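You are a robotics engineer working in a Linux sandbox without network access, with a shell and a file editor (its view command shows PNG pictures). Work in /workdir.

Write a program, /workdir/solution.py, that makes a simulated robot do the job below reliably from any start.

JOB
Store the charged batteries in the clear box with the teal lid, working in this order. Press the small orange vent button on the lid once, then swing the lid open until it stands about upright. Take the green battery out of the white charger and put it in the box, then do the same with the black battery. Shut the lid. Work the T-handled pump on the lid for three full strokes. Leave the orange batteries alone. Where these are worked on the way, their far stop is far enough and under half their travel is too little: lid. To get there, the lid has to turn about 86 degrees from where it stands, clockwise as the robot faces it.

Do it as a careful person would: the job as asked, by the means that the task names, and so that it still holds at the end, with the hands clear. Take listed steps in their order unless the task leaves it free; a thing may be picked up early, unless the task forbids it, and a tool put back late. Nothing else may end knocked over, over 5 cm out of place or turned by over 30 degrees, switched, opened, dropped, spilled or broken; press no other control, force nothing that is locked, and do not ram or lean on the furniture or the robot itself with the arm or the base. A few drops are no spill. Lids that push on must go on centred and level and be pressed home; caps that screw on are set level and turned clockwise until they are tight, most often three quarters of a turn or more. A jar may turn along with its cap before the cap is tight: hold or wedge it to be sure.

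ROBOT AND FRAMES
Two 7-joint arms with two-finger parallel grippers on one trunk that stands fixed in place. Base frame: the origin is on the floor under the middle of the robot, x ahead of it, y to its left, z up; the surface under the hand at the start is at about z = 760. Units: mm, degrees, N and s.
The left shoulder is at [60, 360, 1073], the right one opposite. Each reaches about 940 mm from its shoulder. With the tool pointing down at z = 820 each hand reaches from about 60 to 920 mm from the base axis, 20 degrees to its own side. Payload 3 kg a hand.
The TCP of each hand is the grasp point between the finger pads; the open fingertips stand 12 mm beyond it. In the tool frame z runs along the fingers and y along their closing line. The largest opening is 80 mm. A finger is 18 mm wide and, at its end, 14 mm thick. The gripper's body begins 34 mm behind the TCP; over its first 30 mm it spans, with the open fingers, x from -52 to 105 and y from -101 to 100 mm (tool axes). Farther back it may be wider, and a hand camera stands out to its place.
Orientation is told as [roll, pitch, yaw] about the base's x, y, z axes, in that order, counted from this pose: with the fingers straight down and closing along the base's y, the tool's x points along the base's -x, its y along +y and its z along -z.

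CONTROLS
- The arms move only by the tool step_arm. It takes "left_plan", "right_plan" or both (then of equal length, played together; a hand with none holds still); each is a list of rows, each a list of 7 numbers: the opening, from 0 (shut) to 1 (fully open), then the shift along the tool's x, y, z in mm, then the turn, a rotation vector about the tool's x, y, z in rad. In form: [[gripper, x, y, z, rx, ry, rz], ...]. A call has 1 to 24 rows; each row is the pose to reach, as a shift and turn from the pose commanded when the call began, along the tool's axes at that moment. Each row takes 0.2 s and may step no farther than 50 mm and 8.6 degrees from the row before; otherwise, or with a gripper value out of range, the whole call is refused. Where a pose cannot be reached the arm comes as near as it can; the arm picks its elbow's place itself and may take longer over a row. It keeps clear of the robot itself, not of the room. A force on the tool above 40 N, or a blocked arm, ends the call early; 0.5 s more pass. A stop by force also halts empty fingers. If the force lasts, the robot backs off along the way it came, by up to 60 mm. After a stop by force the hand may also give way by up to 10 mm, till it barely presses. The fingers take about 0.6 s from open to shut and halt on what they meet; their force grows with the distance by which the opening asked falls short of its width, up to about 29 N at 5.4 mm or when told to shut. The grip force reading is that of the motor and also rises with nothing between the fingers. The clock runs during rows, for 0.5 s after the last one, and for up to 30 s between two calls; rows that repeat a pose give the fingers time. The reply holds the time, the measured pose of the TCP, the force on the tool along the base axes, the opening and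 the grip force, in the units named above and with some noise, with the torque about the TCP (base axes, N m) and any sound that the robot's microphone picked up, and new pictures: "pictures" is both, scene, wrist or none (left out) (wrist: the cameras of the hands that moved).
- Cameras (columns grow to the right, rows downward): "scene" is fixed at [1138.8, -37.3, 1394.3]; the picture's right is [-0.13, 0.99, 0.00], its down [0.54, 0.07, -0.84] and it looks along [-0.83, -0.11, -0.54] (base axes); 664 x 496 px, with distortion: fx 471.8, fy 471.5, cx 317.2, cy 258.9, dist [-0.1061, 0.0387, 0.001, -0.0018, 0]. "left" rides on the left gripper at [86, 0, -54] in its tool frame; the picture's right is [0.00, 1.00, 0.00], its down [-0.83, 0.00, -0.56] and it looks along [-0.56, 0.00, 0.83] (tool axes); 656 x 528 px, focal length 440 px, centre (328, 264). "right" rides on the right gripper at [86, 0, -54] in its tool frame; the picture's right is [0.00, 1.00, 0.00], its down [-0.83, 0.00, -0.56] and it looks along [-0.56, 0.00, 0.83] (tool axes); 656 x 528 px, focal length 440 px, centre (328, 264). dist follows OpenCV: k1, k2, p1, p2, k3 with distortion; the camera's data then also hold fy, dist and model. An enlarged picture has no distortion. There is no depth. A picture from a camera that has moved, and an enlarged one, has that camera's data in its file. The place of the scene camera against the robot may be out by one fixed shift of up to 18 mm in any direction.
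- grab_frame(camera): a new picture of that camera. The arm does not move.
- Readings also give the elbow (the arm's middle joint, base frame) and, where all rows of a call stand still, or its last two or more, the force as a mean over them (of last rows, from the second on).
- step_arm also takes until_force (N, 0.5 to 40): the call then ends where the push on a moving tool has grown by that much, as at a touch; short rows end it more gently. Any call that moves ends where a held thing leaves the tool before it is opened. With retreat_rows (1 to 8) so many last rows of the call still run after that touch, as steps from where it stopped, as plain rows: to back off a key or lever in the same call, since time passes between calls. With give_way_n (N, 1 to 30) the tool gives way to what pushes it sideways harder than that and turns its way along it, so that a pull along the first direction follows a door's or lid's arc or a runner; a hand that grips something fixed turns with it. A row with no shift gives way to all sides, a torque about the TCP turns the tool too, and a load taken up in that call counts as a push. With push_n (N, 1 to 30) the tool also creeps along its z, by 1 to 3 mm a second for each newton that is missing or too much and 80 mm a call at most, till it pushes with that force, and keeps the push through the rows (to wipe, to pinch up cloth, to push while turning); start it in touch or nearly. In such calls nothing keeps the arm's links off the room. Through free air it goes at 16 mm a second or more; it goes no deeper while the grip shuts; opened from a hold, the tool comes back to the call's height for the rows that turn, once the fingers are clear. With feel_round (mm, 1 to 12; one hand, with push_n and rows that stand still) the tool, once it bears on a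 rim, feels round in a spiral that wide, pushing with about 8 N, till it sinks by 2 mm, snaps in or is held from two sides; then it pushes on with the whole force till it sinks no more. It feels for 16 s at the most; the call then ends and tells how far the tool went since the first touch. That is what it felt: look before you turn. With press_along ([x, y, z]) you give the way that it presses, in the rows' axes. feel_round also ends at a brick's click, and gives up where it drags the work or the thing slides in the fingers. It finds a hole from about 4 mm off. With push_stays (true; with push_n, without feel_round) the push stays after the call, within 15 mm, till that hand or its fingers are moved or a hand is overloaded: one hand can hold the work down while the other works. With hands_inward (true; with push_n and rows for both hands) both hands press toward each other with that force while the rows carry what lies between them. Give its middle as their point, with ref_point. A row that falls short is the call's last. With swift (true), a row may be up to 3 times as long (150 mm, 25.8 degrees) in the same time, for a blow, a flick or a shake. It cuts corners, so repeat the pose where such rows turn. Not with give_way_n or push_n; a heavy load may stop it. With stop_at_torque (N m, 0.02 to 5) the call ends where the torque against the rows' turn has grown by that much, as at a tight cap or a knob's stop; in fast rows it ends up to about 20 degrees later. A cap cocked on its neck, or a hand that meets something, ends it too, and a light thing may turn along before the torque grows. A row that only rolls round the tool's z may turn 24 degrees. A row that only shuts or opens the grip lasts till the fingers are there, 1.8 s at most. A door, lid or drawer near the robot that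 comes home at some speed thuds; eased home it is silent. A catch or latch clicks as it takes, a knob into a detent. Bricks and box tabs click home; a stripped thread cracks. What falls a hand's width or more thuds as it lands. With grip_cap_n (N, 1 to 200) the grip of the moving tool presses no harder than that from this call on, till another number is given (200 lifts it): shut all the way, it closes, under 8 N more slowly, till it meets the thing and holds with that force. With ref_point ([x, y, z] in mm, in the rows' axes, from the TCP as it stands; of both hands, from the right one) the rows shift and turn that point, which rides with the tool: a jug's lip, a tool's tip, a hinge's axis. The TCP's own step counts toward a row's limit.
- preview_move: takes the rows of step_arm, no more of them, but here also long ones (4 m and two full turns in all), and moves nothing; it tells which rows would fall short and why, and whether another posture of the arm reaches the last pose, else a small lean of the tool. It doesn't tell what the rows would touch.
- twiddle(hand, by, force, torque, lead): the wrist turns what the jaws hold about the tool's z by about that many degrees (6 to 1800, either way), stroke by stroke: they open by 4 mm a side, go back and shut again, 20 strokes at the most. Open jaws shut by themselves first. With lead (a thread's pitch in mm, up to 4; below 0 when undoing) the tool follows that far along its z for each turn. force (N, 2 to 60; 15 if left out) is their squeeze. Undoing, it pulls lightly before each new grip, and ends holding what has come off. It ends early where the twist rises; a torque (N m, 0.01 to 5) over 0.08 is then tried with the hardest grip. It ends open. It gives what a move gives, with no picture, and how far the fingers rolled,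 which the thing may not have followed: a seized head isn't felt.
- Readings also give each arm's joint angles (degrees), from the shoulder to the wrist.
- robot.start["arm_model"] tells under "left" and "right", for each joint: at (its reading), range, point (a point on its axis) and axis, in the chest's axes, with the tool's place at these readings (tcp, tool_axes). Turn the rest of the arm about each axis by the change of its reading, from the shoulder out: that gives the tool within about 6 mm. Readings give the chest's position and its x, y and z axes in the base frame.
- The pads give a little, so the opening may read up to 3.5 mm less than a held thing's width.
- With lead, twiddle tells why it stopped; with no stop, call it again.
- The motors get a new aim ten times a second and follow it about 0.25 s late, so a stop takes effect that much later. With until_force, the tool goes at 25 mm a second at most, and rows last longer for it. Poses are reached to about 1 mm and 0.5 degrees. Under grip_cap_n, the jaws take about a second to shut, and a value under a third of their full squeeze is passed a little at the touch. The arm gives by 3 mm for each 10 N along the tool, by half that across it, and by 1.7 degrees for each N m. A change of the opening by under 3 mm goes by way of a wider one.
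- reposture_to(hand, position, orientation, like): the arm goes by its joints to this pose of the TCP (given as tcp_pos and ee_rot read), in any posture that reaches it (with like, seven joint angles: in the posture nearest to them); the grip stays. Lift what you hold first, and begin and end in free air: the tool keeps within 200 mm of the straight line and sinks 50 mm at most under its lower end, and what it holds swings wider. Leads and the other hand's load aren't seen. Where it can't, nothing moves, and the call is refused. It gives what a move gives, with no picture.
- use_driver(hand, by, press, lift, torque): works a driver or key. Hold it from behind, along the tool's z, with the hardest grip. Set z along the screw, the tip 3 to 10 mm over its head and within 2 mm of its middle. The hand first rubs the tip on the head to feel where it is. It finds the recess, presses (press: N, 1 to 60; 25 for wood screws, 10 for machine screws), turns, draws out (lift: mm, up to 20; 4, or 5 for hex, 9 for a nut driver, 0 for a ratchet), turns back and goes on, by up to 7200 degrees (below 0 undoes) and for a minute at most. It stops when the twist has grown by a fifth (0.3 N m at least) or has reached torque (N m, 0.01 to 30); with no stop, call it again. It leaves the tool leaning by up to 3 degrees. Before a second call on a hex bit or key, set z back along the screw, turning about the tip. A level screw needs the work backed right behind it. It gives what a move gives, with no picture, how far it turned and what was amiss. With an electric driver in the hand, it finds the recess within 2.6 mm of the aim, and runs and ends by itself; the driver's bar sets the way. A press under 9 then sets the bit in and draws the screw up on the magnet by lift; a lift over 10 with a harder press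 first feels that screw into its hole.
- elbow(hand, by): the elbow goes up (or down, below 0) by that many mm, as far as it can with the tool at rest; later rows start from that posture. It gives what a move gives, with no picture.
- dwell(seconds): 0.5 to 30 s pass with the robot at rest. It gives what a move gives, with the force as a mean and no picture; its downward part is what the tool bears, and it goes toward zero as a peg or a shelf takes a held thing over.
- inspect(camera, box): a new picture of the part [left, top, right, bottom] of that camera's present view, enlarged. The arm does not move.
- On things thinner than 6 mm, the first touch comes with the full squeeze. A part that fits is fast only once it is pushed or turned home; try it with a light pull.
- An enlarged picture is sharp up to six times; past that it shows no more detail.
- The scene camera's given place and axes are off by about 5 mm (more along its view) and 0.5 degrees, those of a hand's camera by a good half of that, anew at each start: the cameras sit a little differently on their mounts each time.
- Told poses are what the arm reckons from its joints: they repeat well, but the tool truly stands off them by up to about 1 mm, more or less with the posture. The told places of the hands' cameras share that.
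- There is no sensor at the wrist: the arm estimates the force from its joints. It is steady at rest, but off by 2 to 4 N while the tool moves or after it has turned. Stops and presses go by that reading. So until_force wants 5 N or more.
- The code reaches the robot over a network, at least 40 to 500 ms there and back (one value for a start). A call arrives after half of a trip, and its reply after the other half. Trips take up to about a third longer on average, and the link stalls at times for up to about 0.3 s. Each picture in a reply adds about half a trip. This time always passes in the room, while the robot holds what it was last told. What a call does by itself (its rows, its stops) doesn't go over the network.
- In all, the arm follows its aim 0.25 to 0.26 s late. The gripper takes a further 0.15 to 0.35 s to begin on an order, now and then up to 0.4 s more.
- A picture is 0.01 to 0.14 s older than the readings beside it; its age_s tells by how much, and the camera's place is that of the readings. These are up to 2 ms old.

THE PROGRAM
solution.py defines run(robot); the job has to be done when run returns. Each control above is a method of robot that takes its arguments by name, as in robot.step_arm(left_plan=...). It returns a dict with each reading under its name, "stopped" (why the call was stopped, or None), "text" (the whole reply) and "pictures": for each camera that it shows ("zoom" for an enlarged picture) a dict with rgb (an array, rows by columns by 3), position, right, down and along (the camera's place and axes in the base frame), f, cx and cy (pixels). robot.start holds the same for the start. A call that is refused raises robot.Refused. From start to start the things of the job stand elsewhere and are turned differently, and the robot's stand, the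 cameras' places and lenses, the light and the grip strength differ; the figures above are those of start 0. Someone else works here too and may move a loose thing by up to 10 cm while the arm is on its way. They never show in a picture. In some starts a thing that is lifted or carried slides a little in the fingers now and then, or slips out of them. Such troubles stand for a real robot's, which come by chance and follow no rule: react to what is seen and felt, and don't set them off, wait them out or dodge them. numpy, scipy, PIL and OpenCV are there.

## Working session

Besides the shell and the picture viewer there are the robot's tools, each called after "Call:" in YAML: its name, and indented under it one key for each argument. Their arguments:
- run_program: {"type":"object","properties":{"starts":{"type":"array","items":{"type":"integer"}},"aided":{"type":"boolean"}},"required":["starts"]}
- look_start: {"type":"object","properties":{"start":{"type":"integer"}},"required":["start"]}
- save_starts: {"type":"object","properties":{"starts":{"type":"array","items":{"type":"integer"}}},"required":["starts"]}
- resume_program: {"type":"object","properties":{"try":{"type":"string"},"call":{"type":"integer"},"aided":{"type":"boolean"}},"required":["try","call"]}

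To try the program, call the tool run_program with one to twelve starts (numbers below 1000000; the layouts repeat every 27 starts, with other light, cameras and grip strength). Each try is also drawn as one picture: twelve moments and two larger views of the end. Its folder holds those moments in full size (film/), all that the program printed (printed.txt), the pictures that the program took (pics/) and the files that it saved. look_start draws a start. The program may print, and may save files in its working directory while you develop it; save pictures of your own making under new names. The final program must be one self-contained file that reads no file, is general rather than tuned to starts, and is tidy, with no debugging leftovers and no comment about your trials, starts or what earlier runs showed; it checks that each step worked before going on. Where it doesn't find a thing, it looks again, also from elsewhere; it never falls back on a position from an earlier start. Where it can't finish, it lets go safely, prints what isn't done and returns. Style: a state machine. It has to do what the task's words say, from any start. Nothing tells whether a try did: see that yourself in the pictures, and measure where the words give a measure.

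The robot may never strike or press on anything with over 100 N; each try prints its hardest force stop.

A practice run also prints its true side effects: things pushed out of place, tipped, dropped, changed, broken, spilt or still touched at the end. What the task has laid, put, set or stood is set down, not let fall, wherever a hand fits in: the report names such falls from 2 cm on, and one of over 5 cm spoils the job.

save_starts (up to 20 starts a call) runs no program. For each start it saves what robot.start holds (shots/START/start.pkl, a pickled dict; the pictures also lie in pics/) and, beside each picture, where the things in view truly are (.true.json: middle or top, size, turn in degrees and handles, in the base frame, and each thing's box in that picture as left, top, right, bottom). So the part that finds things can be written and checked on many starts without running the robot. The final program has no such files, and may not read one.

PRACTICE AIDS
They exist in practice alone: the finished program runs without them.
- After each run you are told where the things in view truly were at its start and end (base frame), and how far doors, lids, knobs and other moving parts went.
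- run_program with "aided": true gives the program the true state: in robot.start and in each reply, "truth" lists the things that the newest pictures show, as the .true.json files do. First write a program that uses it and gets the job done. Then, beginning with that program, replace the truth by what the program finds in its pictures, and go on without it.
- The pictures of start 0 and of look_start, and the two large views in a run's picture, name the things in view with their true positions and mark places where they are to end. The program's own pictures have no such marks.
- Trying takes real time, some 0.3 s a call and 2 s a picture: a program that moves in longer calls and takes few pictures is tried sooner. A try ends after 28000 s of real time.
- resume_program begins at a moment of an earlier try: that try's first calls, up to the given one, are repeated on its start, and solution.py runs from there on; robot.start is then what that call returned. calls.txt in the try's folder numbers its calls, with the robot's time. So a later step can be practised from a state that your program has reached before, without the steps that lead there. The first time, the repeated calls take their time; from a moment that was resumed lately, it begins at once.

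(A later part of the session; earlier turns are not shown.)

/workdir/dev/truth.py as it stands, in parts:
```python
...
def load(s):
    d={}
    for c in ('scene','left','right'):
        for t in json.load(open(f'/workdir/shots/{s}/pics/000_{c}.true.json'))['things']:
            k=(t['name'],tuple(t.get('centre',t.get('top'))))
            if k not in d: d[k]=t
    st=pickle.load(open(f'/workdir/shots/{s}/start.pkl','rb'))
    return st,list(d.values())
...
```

```bash
cd /workdir; python3 dev/truth.py | cut -c1-420; cat runs/005_start0/printed.txt | cut -c1-260
```

```text
0 box [520. -65.] dir 104 L 175.4 vent (124.8, 44.8) pump (72.3, 0.3) chg [690. -80.] rel [-170.   15.] [ 577.   88. 1256.] [ 483. -350. 1209.]
1 box [569. -36.] dir 77 L 176.4 vent (125.0, 45.8) pump (72.8, 0.1) chg [790. -80.] rel [-221.   44.] [ 646.  189. 1188.] [ 563. -344. 1162.]
2 box [474.  17.] dir 71 L 175.8 vent (124.9, 45.8) pump (73.1, 0.1) chg [ 690. -180.] rel [-216.  197.] [ 508.  130. 1228.] [ 580. -373. 1264.]
3 box [458. 150.] dir -75 L 175.9 vent (124.6, 44.6) pump (72.3, -0.5) chg [690.  20.] rel [-232.  130.] [ 520.  422. 1179.] [4.850e+02 1.000e+00 1.214e+03]
4 box [ 453. -150.] dir -91 L 176.0 vent (125.5, 44.4) pump (73.0, -0.2) chg [ 690. -180.] rel [-237.   30.] [ 549.   84. 1261.] [ 521. -405. 1174.]
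5 box [526. -36.] dir 17 L 175.6 vent (124.4, 44.8) pump (72.1, 0.1) chg [ 740. -130.] rel [-214.   94.] [ 627.  199. 1242.] [ 494. -222. 1206.]
6 box [601. -10.] dir -15 L 175.6 vent (124.8, 44.7) pump (72.5, -0.9) chg [790. -30.] rel [-189.   20.] [ 588.  282. 1221.] [ 575. -307. 1214.]
7 box [616.  -1.] dir -98 L 175.9 vent (124.7, 44.9) pump (72.8, -0.2) chg [ 840. -130.] rel [-224.  129.] [ 626.  231. 1206.] [ 606. -205. 1174.]
8 box [462. 110.] dir 10 L 176.9 vent (125.2, 45.1) pump (73.2, -0.2) chg [690. -80.] rel [-228.  190.] [ 590.  306. 1270.] [ 558. -106. 1216.]
9 box [ 532. -114.] dir -27 L 175.8 vent (125.4, 44.9) pump (72.9, 0.7) chg [ 740. -130.] rel [-208.   16.] [ 560.  174. 1208.] [ 620. -323. 1191.]
10 box [ 593. -100.] dir 20 L 176.2 vent (125.2, 44.7) pump (73.4, 0.4) chg [ 790. -130.] rel [-197.   30.] [ 514.  166. 1201.] [ 419. -335. 1177.]
11 box [503. 150.] dir 75 L 175.6 vent (124.8, 44.7) pump (72.5, -0.9) chg [740. -80.] rel [-237.  230.] [ 470.  320. 1204.] [ 477.  -89. 1208.]
12 box [523.  83.] dir 21 L 176.6 vent (125.4, 45.3) pump (73.7, -0.3) chg [740.  20.] rel [-217.   63.] [ 512.  366. 1264.] [ 568. -123. 1267.]
13 box [568.  58.] dir -65 L 176.3 vent (124.4, 45.0) pump (72.9, 0.4) chg [790. -80.] rel [-222.  138.] [ 477.  303. 1177.] [ 569. -140. 1223.]
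14 box [428.  -5.] dir -17 L 175.9 vent (124.3, 44.8) pump (72.1, 0.3) chg [640. -30.] rel [-212.   25.] [ 624.  245. 1269.] [ 559. -239. 1256.]
15 box [603.  27.] dir -89 L 176.0 vent (125.1, 45.2) pump (73.0, 0.3) chg [840. -80.] rel [-237.  107.] [ 467.  242. 1245.] [ 627. -266. 1242.]
16 box [541.  96.] dir -175 L 176.6 vent (125.2, 44.5) pump (73.2, -0.2) chg [790. -30.] rel [-249.  126.] [ 512.  253. 1218.] [ 605. -189. 1251.]
17 box [506. 187.] dir -79 L 175.3 vent (125.0, 44.6) pump (72.4, -0.0) chg [740.  20.] rel [-234.  167.] [ 461.  403. 1228.] [ 586.  -11. 1184.]
18 box [513.  25.] dir 82 L 175.6 vent (125.0, 45.5) pump (72.7, -0.1) chg [740. -80.] rel [-227.  105.] [ 591.  204. 1222.] [ 466. -256. 1184.]
19 box [498. 106.] dir 83 L 175.3 vent (124.5, 45.2) pump (72.6, -0.3) chg [740. -30.] rel [-242.  136.] [ 567.  335. 1223.] [ 549. -166. 1263.]
0 {'name': 'vent key', 'centre': [466.0, -35.0, 862.0], 'handles': [[466.0, -35.0, 864.0]], 'moves': 'slides', 'axis': [0.0, 0.0, -1.0], 'now': -0.0, 'shut_open': [0.0, 2.0], 'box': [361, 302, 371, 309]}
0 {'name': 'lid', 'centre': [519.0, -62.0, 857.0], 'handles': [[497.0, 25.0, 853.0]], 'moves': 'turns', 'axis': [0.97, 0.25, 0.0], 'pivot': [540.0, -145.0, 854.0], 'now': -0.0, 'shut_open': [0.0, 90.0], 'box': [299, 295, 409, 366]}
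0 {'name': 'rechargeable battery', 'centre': [690.0, -58.0, 786.0], 'size': [13.0, 50.0, 13.0], 'yaw': -90.0, 'tilt': 0, 'foot_top_z': [779.0, 792.0], 'box': [334, 422, 346, 455]}
0 {'name': 'vacuum box', 'top': [520.0, -65.0, 764.0], 'size': [142.0, 142.0], 'yaw': -166.0}
0 {'name': 'pump handle', 'centre': [522.0, -75.0, 932.0], 'handles': [[522.0, -75.0, 932.0]], 'moves': 'slides', 'axis': [0.0, 0.0, 1.0], 'now': -0.0, 'shut_open': [0.0, 40.0], 'box': [334, 277, 350, 307]}
0 {'name': 'desk fan vanes', 'centre': [675.0, -441.0, 1025.0], 'moves': 'turns', 'axis': [0.97, -0.26, 0.0], 'pivot': [700.0, -447.0, 1025.0], 'now': 0.0, 'shut_open': [0.0, 180.0], 'box': [-14, 201, 135, 353]}
0 {'name': 'desk fan', 'centre': [715.0, -451.0, 959.0], 'size': [268.0, 220.0, 399.0], 'yaw': -105.0, 'tilt': 0, 'foot_top_z': [760.0, 1159.0], 'handles': [[710.0, -450.0, 897.0]], 'box': [-39, 187, 162, 492]}
0 {'name': 'desk fan speed dial', 'centre': [647.0, -433.0, 807.0], 'handles': [[647.0, -433.0, 806.0]], 'moves': 'turns', 'axis': [0.0, 0.0, -1.0], 'pivot': [647.0, -433.0, 796.0], 'now': 0.0, 'shut_open': [0.0, 120.0], 'box': [104, 367, 126, 392]}
1 {'name': 'desk lamp', 'centre': [801.0, 370.0, 988.0], 'size': [170.0, 374.0, 456.0], 'yaw': -80.0, 'tilt': 0, 'foot_top_z': [760.0, 1216.0], 'box': [567, 346, 673, 527]}
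1 {'name': 'charging pad', 'centre': [770.0, 120.0, 766.0], 'size': [100.0, 170.0, 12.0], 'yaw': -90.0, 'tilt': 0, 'foot_top_z': [760.0, 772.0], 'box': [351, 415, 435, 530]}
7 {'name': 'spring contact', 'centre': [814.0, -152.0, 783.0], 'handles': [[814.0, -152.0, 786.0]], 'moves': 'slides', 'axis': [-1.0, 0.0, 0.0], 'now': 1.5, 'shut_open': [0.0, 2.0]}
9 {'name': 'desk fan plug', 'centre': [988.0, -310.0, 940.0], 'size': [36.0, 40.0, 43.0], 'yaw': -90.0, 'tilt': 90, 'foot_top_z': [920.0, 960.0]}
14 {'name': 'charging pad plug', 'centre': [888.0, 190.0, 940.0], 'size': [36.0, 40.0, 43.0], 'yaw': -90.0, 'tilt': 90, 'foot_top_z': [920.0, 960.0], 'box': [513, 229, 532, 258]}
17 {'name': 'battery charger', 'centre': [740.0, 20.0, 772.0], 'size': [100.0, 100.0, 25.0], 'yaw': -90.0, 'tilt': 0, 'foot_top_z': [760.0, 785.0], 'box': [260, 397, 337, 466]}
grip left t 52.3 cmd [689.9 -58.1 795. ] p [689.9, -58.0, 795.2] r [0.0, 0.3, 0.1] F [-0.8, -0.2, 2.2] T [-0.03, 0.07, -0.09] w 12.1 29.7  []
 left t 55.2 cmd [689.9 -58.1 810. ] p [690.1, -58.4, 809.6] r [0.0, -0.1, 0.0] F [0.6, -0.1, -0.9] T [0.12, 0.11, -0.21] w 12.1 28.8  []
 left t 57.9 cmd [ 700.  -40. 1060.] p [698.3, -39.8, 1060.1] r [-0.2, 0.2, 0.0] F [-0.4, -0.6, -1.2] T [0.13, 0.06, 0.01] w 12.1 28.9  []
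 left t 61.0 cmd [ 518.3  -53.1 1060. ] p [516.9, -52.4, 1058.5] r [0.2, -0.2, -75.6] F [2.4, 3.2, -0.1] T [-0.07, 0.43, -0.13] w 0.0 21.8  ['heard: thud']
    T lid {'centre': [543.0, -153.0, 940.0], 'now': 90.0, 'pivot': [542.0, -150.0, 854.0]}
 left t 62.1 cmd [519.8 -62.8 840. ] p [516.8, -52.9, 1058.9] r [0.3, -0.3, -75.6] F [2.7, 3.1, 0.1] T [-0.04, 0.47, -0.04] w 0.0 22.6 STOP stopped in row 2 (left hand): the held thing left the tool; the commanded pose is now the measured one ['stopped in row 
    T rechargea [517.0, -55.0, 771.0] -166.0 0
    T rechargea [690.0, -102.0, 786.0] -90.0 0
    T battery c [690.0, -80.0, 772.0] -90.0 0
 left t 67.8 cmd [519.8 -62.8 820. ] p [520.0, -62.5, 819.4] r [0.2, -0.2, -75.6] F [1.2, 4.2, 0.8] T [-0.26, 0.43, -0.23] w 0.0 22.7  []
 left t 69.1 cmd [519.8 -62.8 820. ] p [519.9, -62.4, 819.5] r [0.2, -0.2, -75.6] F [1.4, 4.3, 0.8] T [-0.26, 0.45, -0.11] w 0.0 22.7  []
rim left t 71.6 cmd [519.8 -62.8 800. ] p [520.1, -63.0, 810.8] r [0.1, -0.5, -75.7] F [1.3, -0.3, 0.3] T [0.13, 0.22, 0.09] w 0.0 22.7 STOP stopped in row 9 (left hand): the force on the tool changed by as much as was asked; the commanded pose now lies on the
still left t 72.9 cmd [520.1 -63.  810.8] p [519.9, -62.0, 810.5] r [0.1, -0.5, -75.7] F [1.3, -0.1, -0.3] T [0.07, 0.19, -0.01] w 0.0 23.0  []
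    T lid {'centre': [543.0, -153.0, 940.0], 'now': 90.0, 'pivot': [543.0, -150.0, 854.0]}
    T vacuum box {'top': [522.0, -70.0, 764.0], 'yaw': -166.0}
    T pump handle {'centre': [562.0, -226.0, 927.0], 'now': -0.0}
    T vacuum box {'centre': [524.0, -77.0, 804.0], 'yaw': -166.0, 'tilt': 0}
    T rechargea [517.0, -55.0, 771.0] -166.0 0
    T rechargea [690.0, -102.0, 786.0] -90.0 0
    T battery c [690.0, -80.0, 772.0] -90.0 0
 left t 74.4 cmd [520.1 -63.  812.3] p [519.8, -62.0, 811.6] r [0.1, -0.5, -75.7] F [1.3, -0.2, -1.4] T [0.1, 0.16, -0.04] w 0.0 23.0  []
drop left t 76.3 cmd [520.1 -63.  812.3] p [519.9, -62.1, 811.6] r [0.1, 0.0, -75.7] F [1.1, -0.7, -0.9] T [0.14, -0.02, -0.01] w 24.2 0.1  []
    T rechargea [517.0, -55.0, 771.0] -166.0 0
    T rechargea [690.0, -102.0, 786.0] -90.0 0
    T battery c [690.0, -80.0, 772.0] -90.0 0
 left t 78.7 cmd [ 517.3  -53.1 1070. ] p [516.3, -53.5, 1070.5] r [0.3, 10.1, -75.7] F [1.3, -0.5, -1.0] T [0.24, 0.03, -0.12] w 67.9 0.1  []
    T rechargea [517.0, -55.0, 771.0] -166.0 0
    T rechargea [690.0, -102.0, 786.0] -90.0 0
    T battery c [690.0, -80.0, 772.0] -90.0 0
 left t 80.4 cmd [ 541.8 -149.  1068. ] p [541.0, -150.3, 1066.8] r [0.2, 10.2, -75.8] F [1.2, -1.0, 0.2] T [0.26, 0.04, -0.02] w 67.9 0.1  []
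 left t 82.1 cmd [ 541.8 -149.  1028. ] p [540.8, -149.5, 1028.6] r [0.1, 10.1, -75.8] F [-0.6, -0.9, 2.3] T [0.05, 0.16, -0.11] w 67.9 0.3  []
grip left t 84.8 cmd [ 541.8 -149.  1028. ] p [541.5, -149.6, 1028.5] r [0.0, 10.2, -75.5] F [-0.2, -0.7, 3.2] T [0.41, -0.09, -0.09] w 49.9 8.6  []
arc45 left t 88.0 cmd [511.4 -30.1 976.3] p [510.9, -28.8, 976.2] r [-0.1, -9.8, -75.4] F [1.7, 2.4, 3.1] T [0.08, 0.2, 0.08] w 49.9 8.7  []
    T lid {'centre': [527.0, -93.0, 916.0], 'now': 43.9, 'pivot': [542.0, -151.0, 854.0]}
arc10 left t 91.2 cmd [499.6  16.2 883.2] p [498.9, 15.9, 883.4] r [0.0, -25.2, -75.6] F [2.1, -0.7, -1.1] T [-0.1, 0.05, 0.18] w 49.9 8.5  []
    T lid {'centre': [521.0, -70.0, 871.0], 'now': 9.5, 'pivot': [542.0, -152.0, 854.0]}
arc3 left t 94.5 cmd [499.1  18.4 862.1] p [498.7, 18.4, 862.6] r [0.0, -28.4, -75.6] F [1.0, 1.2, 0.2] T [-0.26, -0.03, 0.23] w 49.9 8.6  []
    T lid {'centre': [521.0, -69.0, 861.0], 'now': 2.7, 'pivot': [542.0, -152.0, 854.0]}
arc0 left t 97.7 cmd [499.   18.6 853. ] p [498.5, 18.6, 854.2] r [0.0, -29.6, -75.6] F [1.0, -0.6, 1.2] T [-0.1, -0.11, 0.28] w 49.9 8.5  []
    T lid {'centre': [521.0, -69.0, 857.0], 'now': -0.0, 'pivot': [542.0, -152.0, 854.0]}
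release left t 99.6 cmd [499.   18.6 853. ] p [498.8, 18.7, 853.3] r [0.0, -29.6, -75.7] F [1.7, -0.3, -0.8] T [-0.08, 0.07, 0.27] w 67.9 0.0  []
    T lid {'centre': [521.0, -69.0, 857.0], 'now': -0.0, 'pivot': [542.0, -152.0, 854.0]}
 left t 101.0 cmd [497.5  24.4 900. ] p [496.1, 24.3, 899.7] r [0.0, -29.6, -75.6] F [1.5, -0.9, -0.2] T [0.08, 0.03, 0.02] w 67.9 0.1  []
 left t 102.9 cmd [ 517.3  -53.1 1000. ] p [516.9, -53.1, 1000.4] r [0.3, 0.5, -75.4] F [1.5, -0.4, -0.3] T [0.08, 0.14, -0.03] w 67.9 0.0  []
    T lid {'centre': [521.0, -69.0, 857.0], 'now': -0.0, 'pivot': [542.0, -152.0, 854.0]}
    T pump handle {'centre': [524.0, -81.0, 932.0], 'now': -0.0}
    T rechargea [517.0, -56.0, 771.0] -166.0 0
    T rechargea [690.0, -102.0, 786.0] -90.0 0
    T battery c [690.0, -80.0, 772.0] -90.0 0
 left t 107.1 cmd [524. -81. 982.] p [523.5, -81.1, 981.4] r [0.2, 0.0, 14.4] F [-2.4, -5.3, -0.3] T [0.33, -0.62, -0.14] w 40.2 0.0  []
 left t 109.0 cmd [524. -81. 932.] p [523.2, -80.9, 931.7] r [0.2, 0.0, 14.4] F [-1.2, -5.7, -1.8] T [0.41, -0.51, 0.02] w 40.2 0.0  []
grip left t 110.7 cmd [524. -81. 932.] p [523.3, -81.1, 931.8] r [0.2, 0.0, 14.4] F [-1.4, -6.4, -1.9] T [0.51, -0.66, 0.05] w 14.8 29.2  []
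pump left t 112.3 cmd [524. -81. 937.] p [523.5, -81.1, 936.1] r [0.2, 0.0, 14.4] F [-2.7, -5.8, -3.9] T [0.4, -0.83, -0.02] w 14.8 29.1  []
    T lid {'centre': [521.0, -68.0, 857.0], 'now': 0.0, 'pivot': [542.0, -152.0, 854.0]}
    T pump handle {'centre': [524.0, -81.0, 936.0], 'now': 4.4}
pump left t 114.3 cmd [524. -81. 947.] p [523.4, -81.2, 946.0] r [0.2, 0.0, 14.4] F [-1.5, -5.9, -4.6] T [0.53, -0.54, 0.1] w 14.8 29.5  []
    T lid {'centre': [521.0, -68.0, 857.0], 'now': 0.0, 'pivot': [542.0, -152.0, 854.0]}
    T pump handle {'centre': [524.0, -81.0, 946.0], 'now': 14.3}
pump left t 116.6 cmd [524. -81. 962.] p [523.5, -81.2, 961.6] r [0.3, 0.0, 14.4] F [-0.9, -5.9, -4.4] T [0.44, -0.55, 0.17] w 14.8 29.4  []
    T lid {'centre': [521.0, -68.0, 857.0], 'now': 0.1, 'pivot': [542.0, -152.0, 854.0]}
    T pump handle {'centre': [524.0, -81.0, 962.0], 'now': 29.7}
pump left t 118.4 cmd [524. -81. 971.] p [523.4, -81.3, 970.6] r [0.3, 0.0, 14.4] F [-1.4, -5.7, -5.2] T [0.53, -0.29, 0.1] w 14.8 28.4  ['heard: thud']
    T lid {'centre': [521.0, -68.0, 857.0], 'now': 0.1, 'pivot': [542.0, -152.0, 854.0]}
    T pump handle {'centre': [524.0, -81.0, 971.0], 'now': 38.7}
pump left t 122.3 cmd [524. -81. 932.] p [523.4, -81.2, 931.6] r [0.2, 0.0, 14.4] F [-2.0, -5.8, -1.6] T [0.55, -0.71, 0.02] w 14.8 28.8  []
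    T lid {'centre': [521.0, -68.0, 857.0], 'now': -0.0, 'pivot': [542.0, -152.0, 854.0]}
    T pump handle {'centre': [524.0, -81.0, 932.0], 'now': -0.0}
 left t 124.1 cmd [524. -81. 932.] p [523.4, -81.2, 931.6] r [0.2, 0.0, 14.4] F [-1.7, -5.2, -1.7] T [0.44, -0.52, -0.05] w 39.8 0.0  []
 left t 125.6 cmd [ 524.  -81. 1032.] p [523.3, -81.0, 1031.9] r [0.2, 0.0, 14.4] F [-1.7, -5.6, -2.6] T [0.31, -0.41, -0.03] w 39.8 0.0  []
```

View /workdir/start0/pics/000_scene.png

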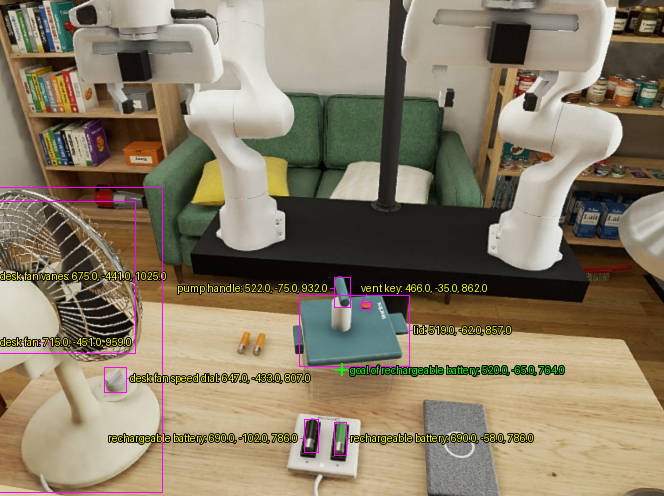

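```bash
cd /workdir; python3 -c "
import pickle,pprint,numpy as np
st=pickle.load(open('shots/0/start.pkl','rb'))
pprint.pprint(st['arm_model'],width=200)
print(st['text'])
print(list(st.keys()))
print({k:v for k,v in st['pictures']['left'].items() if k!='rgb'})
"; ls runs/005_start0 runs/005_start0/pics runs/003_start0/pics
```

```text
{'left': {'at': [23.28, 5.49, 4.85, 84.38, -0.46, 90.16, 28.11],
          'axis': [[0.0, 0.0, -1.0], [0.3952, 0.9186, 0.0], [-0.0879, 0.0378, -0.9954], [0.471, 0.8821, -0.0081], [-0.8821, 0.471, -0.0026], [0.471, 0.8821, -0.0001], [0.0002, 0.0, 1.0]],
          'point': [[60.0, 360.0, 0.0], [60.0, 360.0, 0.0], [87.8, 348.0, 314.5], [160.2, 309.3, 306.7], [499.1, 129.1, 390.2], [499.1, 129.1, 390.2], [576.7, 87.7, 283.2]],
          'range': [[-164.0, 164.0], [-99.0, 99.0], [-164.0, 164.0], [6.0, 174.0], [-164.0, 164.0], [-33.0, 179.0], [-209.0, 119.0]],
          'slides': [False, False, False, False, False, False, False],
          'tcp': [576.6, 87.7, 183.2],
          'tool_axes': [[-1.0, -0.0001, 0.0002], [-0.0001, 1.0, 0.0], [-0.0002, 0.0, -1.0]]},
 'right': {'at': [2.84, -24.77, -1.24, 123.74, -0.52, 80.99, 1.8],
           'axis': [[0.0, 0.0, 1.0], [-0.0496, 0.9988, 0.0], [-0.4185, -0.0208, 0.908], [-0.03, 0.9995, 0.009], [0.9873, 0.0311, -0.156], [-0.0314, 0.9995, 0.0001], [0.0006, 0.0002, -1.0]],
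           'point': [[60.0, -360.0, 0.0], [60.0, -360.0, 0.0], [-72.3, -366.6, 286.9], [2.6, -364.6, 321.5], [394.6, -353.0, 343.1], [394.6, -353.0, 343.1], [482.7, -350.3, 236.1]],
           'range': [[-164.0, 164.0], [-99.0, 99.0], [-164.0, 164.0], [6.0, 174.0], [-164.0, 164.0], [-33.0, 179.0], [-209.0, 119.0]],
           'slides': [False, False, False, False, False, False, False],
           'tcp': [482.7, -350.2, 136.1],
           'tool_axes': [[-1.0, -0.0001, -0.0006], [-0.0001, 1.0, 0.0002], [0.0006, 0.0002, -1.0]]}}
clock: 0.0
left_tcp_pos: [576.6, 87.8, 1256.2]
left_ee_rot: [0.0, 0.0, 0.0]
left_ft_force: [0.0, 0.0, 0.0]
left_wrist_torque: [0.0, 0.0, 0.0]
left_width: 80.0
left_gripper_force: 0.0
left_joint angles: [23.3, 5.5, 4.8, 84.4, -0.5, 90.2, 28.1]
left_elbow: [160.1, 309.0, 1380.0]
right_tcp_pos: [482.8, -350.2, 1209.2]
right_ee_rot: [0.0, 0.0, 0.0]
right_ft_force: [0.0, 0.0, 0.0]
right_wrist_torque: [0.0, 0.0, 0.0]
right_width: 80.0
right_gripper_force: 0.0
right_joint angles: [2.8, -24.8, -1.2, 123.7, -0.5, 81.0, 1.8]
right_elbow: [3.0, -365.1, 1393.8]
chest position: [0.0, -0.0, 1072.9]
chest axes: [[1.0, 0.0, 0.0], [0.0, 1.0, 0.0], [0.0, 0.0, 1.0]]
['stopped', 'text', 'clock', 'left_tcp_pos', 'left_ee_rot', 'left_ft_force', 'left_wrist_torque', 'left_width', 'left_gripper_force', 'left_joint angles', 'left_elbow', 'right_tcp_pos', 'right_ee_rot', 'right_ft_force', 'right_wrist_torque', 'right_width', 'right_gripper_force', 'right_joint angles', 'right_elbow', 'chest position', 'chest axes', 'pictures', 'arm_model']
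{'position': array([ 490.3,   86.4, 1311.3]), 'right': array([-3.e-04,  1.e+00, -7.e-04]), 'down': array([8.277e-01, 7.000e-04, 5.611e-01]), 'along': array([ 5.611e-01, -5.000e-04, -8.277e-01]), 'f': 439.7, 'cx': 328.0, 'cy': 264.0, 'age_s': 0.047}
runs/003_start0/pics:
000_left.json
000_left.png
000_right.json
000_right.png
000_scene.json
000_scene.png
001_zoom.json
001_zoom.png
009_zoom.json
009_zoom.png
012_left.json
012_left.png
014_left.json
014_left.png
015_left.json
015_left.png
017_left.json
017_left.png
018_left.json
018_left.png
019_zoom.json
019_zoom.png
021_left.json
021_left.png
022_left.json
022_left.png
023_zoom.json
023_zoom.png
025_left.json
025_left.png
027_left.json
027_left.png
027_scene.json
027_scene.png
029_left.json
029_left.png
032_left.json
032_left.png
035_zoom.json
035_zoom.png

runs/005_start0:
calls.txt
film
film.png
log.pkl
pics
printed.txt
solution.py

runs/005_start0/pics:
037_scene.json
037_scene.png
042_left.json
042_left.png
043_left.json
043_left.png
050_zoom.json
050_zoom.png
052_left.json
052_left.png
053_left.json
053_left.png
059_left.json
059_left.png
060_left.json
060_left.png
062_left.json
062_left.png
063_left.json
063_left.png
065_left.json
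065_left.png
067_left.json
067_left.png
073_scene.json
073_scene.png
074_scene.json
074_scene.png
075_scene.json
075_scene.png
076_scene.json
076_scene.png
077_scene.json
077_scene.png
```

```bash
cd /workdir; grep -v "^    T" runs/003_start0/printed.txt | cut -c1-420; python3 - <<'E'
import sys; sys.path.insert(0,'dev')
import truth,pickle
print({(tuple(truth.load(s)[0]['chest position']),str(truth.load(s)[0]['chest axes'])) for s in range(20)})
L=pickle.load(open('runs/003_start0/log.pkl','rb'))
for t,r in L[3:6]: print(t,list(r.keys()))
E
```

```text
 left t 3.6 cmd [5.032e+02 4.000e-01 1.020e+03] p [503.3, 0.2, 1020.1] r [0.0, -15.2, -75.8] F [2.5, 4.4, 3.2] T [-0.28, 0.68, -0.09] w 0.0 20.1  []
 left t 5.2 cmd [460.8 -15.3 934.2] p [460.3, -15.0, 933.9] r [0.1, -18.0, -75.8] F [2.9, 3.4, 1.7] T [0.01, 0.42, 0.01] w 0.0 19.9  []
 left t 7.1 cmd [466.2 -36.6 886.2] p [465.9, -37.2, 886.4] r [0.1, -18.0, -75.8] F [1.8, 4.8, 2.3] T [-0.12, 0.4, -0.08] w 0.0 20.6  []
press left t 9.6 cmd [466.2 -36.6 870.2] p [465.9, -37.0, 876.6] r [0.1, -17.9, -75.8] F [1.2, -0.8, 1.3] T [-0.09, 0.33, -0.11] w 0.0 20.4 STOP stopped in row 8 (left hand): the force on the tool changed by as much as was asked; the commanded pose now lies on the row's line, as far along as the tool got ['heard: click', "stopped in row 8 (left hand): the force on the tool changed by as much as was asked; the command
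still left t 10.9 cmd [465.9 -37.  876.6] p [465.9, -37.0, 876.7] r [0.1, -17.9, -75.8] F [1.3, -0.7, 1.1] T [-0.05, 0.32, -0.17] w 0.0 21.4  []
 left t 12.9 cmd [463.2 -25.  904.2] p [463.3, -24.6, 903.6] r [0.1, -18.0, -75.7] F [0.8, -0.8, -0.4] T [0.0, 0.18, 0.09] w 0.0 20.1  []
 left t 14.7 cmd [497.3  23.7 890. ] p [497.9, 24.0, 889.4] r [-0.1, -19.9, -76.0] F [1.6, -0.5, 0.2] T [0.07, 0.09, 0.02] w 67.9 0.0  []
 left t 16.5 cmd [497.3  23.7 853. ] p [497.4, 23.7, 851.9] r [-0.1, -19.9, -75.9] F [1.9, 1.1, 0.0] T [-0.12, 0.23, 0.07] w 67.9 0.0  []
grip left t 19.5 cmd [497.3  23.7 853. ] p [497.5, 23.7, 852.1] r [-0.1, -19.9, -75.9] F [2.0, 0.6, 0.1] T [-0.04, 0.44, 0.11] w 49.9 9.1  []
arc12 left t 22.5 cmd [498.2  20.2 889.2] p [498.2, 20.9, 888.5] r [0.0, -16.1, -75.8] F [0.0, 0.5, -1.9] T [0.01, 0.09, -0.02] w 49.9 9.5  []
arc30 left t 24.9 cmd [502.9   1.6 940.1] p [503.2, 2.4, 939.3] r [0.0, -9.9, -75.7] F [-0.5, 0.8, -1.5] T [0.04, 0.15, -0.1] w 49.9 9.5  []
arc45 left t 27.4 cmd [509.7 -25.  976.3] p [510.2, -24.3, 975.7] r [0.0, -5.2, -75.7] F [-0.3, 0.4, -0.4] T [-0.05, -0.01, -0.2] w 49.9 9.4  []
arc65 left t 30.2 cmd [ 521.7  -72.8 1011.3] p [522.1, -71.9, 1011.4] r [0.0, 1.6, -75.7] F [1.9, 2.0, 0.8] T [0.04, 0.29, -0.23] w 49.9 8.9  []
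arc88 left t 32.6 cmd [ 538.3 -138.1 1027.9] p [538.7, -137.9, 1029.4] r [0.0, 9.2, -75.8] F [1.5, 1.2, 1.7] T [-0.22, 0.07, -0.45] w 49.9 9.3  []
release left t 35.0 cmd [ 538.3 -138.1 1027.9] p [538.1, -138.5, 1028.5] r [0.0, 9.2, -75.8] F [-0.9, -1.5, 1.7] T [0.1, 0.04, -0.45] w 80.0 0.1  []
 left t 36.5 cmd [ 538.3 -138.1 1077.9] p [538.6, -137.5, 1077.5] r [0.0, 9.2, -75.8] F [0.4, 0.4, -0.4] T [-0.19, 0.18, -0.33] w 80.0 0.1  []
 left t 38.1 cmd [ 515.5  -48.1 1100. ] p [515.5, -46.9, 1099.4] r [-0.2, 15.0, -76.0] F [0.8, -0.6, -0.5] T [-0.03, -0.05, -0.36] w 80.0 0.1  []
 left t 41.7 cmd [ 650.  -58. 1100.] p [650.5, -57.3, 1099.3] r [0.1, 0.1, 0.0] F [-2.5, -4.3, -1.7] T [0.17, -0.42, -0.26] w 80.0 0.0  []
 left t 44.0 cmd [690. -58. 830.] p [689.9, -58.0, 828.3] r [-0.2, 0.2, -0.1] F [-1.2, -5.4, -1.5] T [0.14, -0.25, -0.14] w 58.5 0.0  []
 left t 45.7 cmd [690. -58. 808.] p [690.3, -58.0, 807.1] r [-0.1, 0.3, -0.1] F [-2.2, -4.4, -0.8] T [0.13, -0.37, -0.13] w 33.9 0.1  ['the left forearm leant on something, up to 6 N']
touch left t 48.8 cmd [690. -58. 785.] p [689.5, -58.0, 794.9] r [-0.1, 0.4, 0.0] F [-0.3, -0.8, -0.1] T [0.05, 0.01, 0.01] w 19.9 0.0 STOP stopped in row 12 (left hand): the force on the tool changed by as much as was asked; the commanded pose now lies on the row's line, as far along as the tool got ['the left forearm leant on something, up to 5 N', "stopped in row 12 (left hand): the force on the tool changed by as
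still left t 50.2 cmd [689.5 -58.  794.9] p [689.6, -57.9, 794.9] r [-0.1, 0.4, 0.0] F [-1.0, -0.6, 0.6] T [0.04, 0.14, -0.08] w 19.9 0.1  []
{((-0.0, 0.3, 1073.2), '[[1.0, -0.0002, 0.0], [0.0002, 1.0, 0.0], [0.0, 0.0, 1.0]]'), ((-0.1, 0.0, 1073.0), '[[1.0, 0.0, 0.0], [0.0, 1.0, 0.0], [0.0, 0.0, 1.0]]'), ((0.0, -0.0, 1072.9), '[[1.0, 0.0, 0.0], [0.0, 1.0, 0.0], [0.0, 0.0, 1.0]]'), ((-0.1, -0.2, 1072.9), '[[1.0, -0.0002, 0.0], [0.0002, 1.0, 0.0], [0.0, 0.0, 1.0]]'), ((0.1, -0.2, 1073.1), '[[1.0, -0.0002, 0.0], [0.0002, 1.0, 0.0], [0.0, 0.0, 1.0]]'), ((-0.1, -0.1, 1072.9), '[[1.0, -0.0002, 0.0], [0.0002, 1.0, 0.0], [0.0, 0.0, 1.0]]'), ((0.0, -0.2, 1072.9), '[[1.0, -0.0002, 0.0], [0.0002, 1.0, 0.0], [0.0, 0.0, 1.0]]'), ((-0.1, 0.0, 1072.9), '[[1.0, 0.0, 0.0], [0.0, 1.0, 0.0], [0.0, 0.0, 1.0]]'), ((-0.2, -0.0, 1073.0), '[[1.0, -0.0002, 0.0], [0.0002, 1.0, 0.0], [0.0, 0.0, 1.0]]'), ((0.1, -0.1, 1072.9), '[[1.0, -0.0002, 0.0], [0.0002, 1.0, 0.0], [0.0, 0.0, 1.0]]'), ((-0.0, -0.1, 1072.9), '[[1.0, 0.0, 0.0], [0.0, 1.0, 0.0], [0.0, 0.0, 1.0]]'), ((-0.0, -0.1, 1072.8), '[[1.0, -0.0002, 0.0], [0.0002, 1.0, 0.0], [0.0, 0.0, 1.0]]'), ((0.1, -0.0, 1072.9), '[[1.0, 0.0, 0.0], [0.0, 1.0, 0.0], [0.0, 0.0, 1.0]]'), ((0.2, 0.1, 1073.0), '[[1.0, -0.0002, 0.0], [0.0002, 1.0, 0.0], [0.0, 0.0, 1.0]]'), ((-0.0, 0.0, 1073.0), '[[1.0, -0.0002, 0.0], [0.0002, 1.0, 0.0], [0.0, 0.0, 1.0]]'), ((0.0, 0.0, 1073.0), '[[1.0, 0.0, 0.0], [0.0, 1.0, 0.0], [0.0, 0.0, 1.0]]'), ((0.0, 0.1, 1073.0), '[[1.0, 0.0, 0.0], [0.0, 1.0, 0.0], [0.0, 0.0, 1.0]]')}
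 ['stopped', 'text', 'clock', 'left_tcp_pos', 'left_ee_rot', 'left_ft_force', 'left_wrist_torque', 'left_width', 'left_gripper_force', 'left_joint angles', 'left_elbow', 'right_tcp_pos', 'right_ee_rot', 'right_ft_force', 'right_wrist_torque', 'right_width', 'right_gripper_force', 'right_joint angles', 'right_elbow', "left joints allow a turn about the tool's z of", 'chest position', 'chest axes', 'truth', 'pictures']
grip ['stopped', 'text', 'clock', 'left_tcp_pos', 'left_ee_rot', 'left_ft_force', 'left_mean force', 'left_wrist_torque', 'left_width', 'left_gripper_force', 'left_joint angles', 'left_elbow', 'right_tcp_pos', 'right_ee_rot', 'right_ft_force', 'right_mean force', 'right_wrist_torque', 'right_width', 'right_gripper_force', 'right_joint angles', 'right_elbow', "left joints allow a turn about the tool's z of", 'chest position', 'chest axes', 'truth', 'pictures']
arc12 ['stopped', 'text', 'clock', 'left_tcp_pos', 'left_ee_rot', 'left_ft_force', 'left_mean force', 'left_wrist_torque', 'left_width', 'left_gripper_force', 'left_joint angles', 'left_elbow', 'right_tcp_pos', 'right_ee_rot', 'right_ft_force', 'right_mean force', 'right_wrist_torque', 'right_width', 'right_gripper_force', 'right_joint angles', 'right_elbow', "left joints allow a turn about the tool's z of", 'chest position', 'chest axes', 'truth', 'pictures']
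```

```bash
cd /workdir; cat dev/mont.py; grep -n "def draw" -A16 dev/vis0.py; python3 dev/mont.py /tmp/m.jpg 5 400 runs/003_start0/pics/0[1-3]*_left.png runs/005_start0/pics/*_left.png
```

```text
import sys,cv2,numpy as np
def mont(files,out,cols,w=None):
    ims=[cv2.imread(f) if isinstance(f,str) else f for f in files]
    w=w or ims[0].shape[1]; h=int(w*ims[0].shape[0]/ims[0].shape[1])
    ims=[cv2.resize(i,(w,h),interpolation=cv2.INTER_AREA) for i in ims]
    while len(ims)%cols: ims.append(np.zeros_like(ims[0]))
    cv2.imwrite(out,np.vstack([np.hstack(ims[i:i+cols]) for i in range(0,len(ims),cols)]))
if __name__=='__main__':
    mont(sys.argv[4:],sys.argv[1],int(sys.argv[2]),int(sys.argv[3]))
77:def draw(view,solids,covers=(),im=None,s=1):
78-    if im is None: im=cv2.resize(view.rgb[:,:,::-1].astype(np.uint8),None,fx=s,fy=s,interpolation=cv2.INTER_CUBIC)
79-    for L,c in((solids,(0,0,255)),(covers,(255,0,0))):
80-        for x in L: cv2.polylines(im,[cv2.convexHull(np.round(((view.project(x)+.5)*s-.5)*8).astype(np.int32))],True,c,1,cv2.LINE_AA,3)
81-    return im
```

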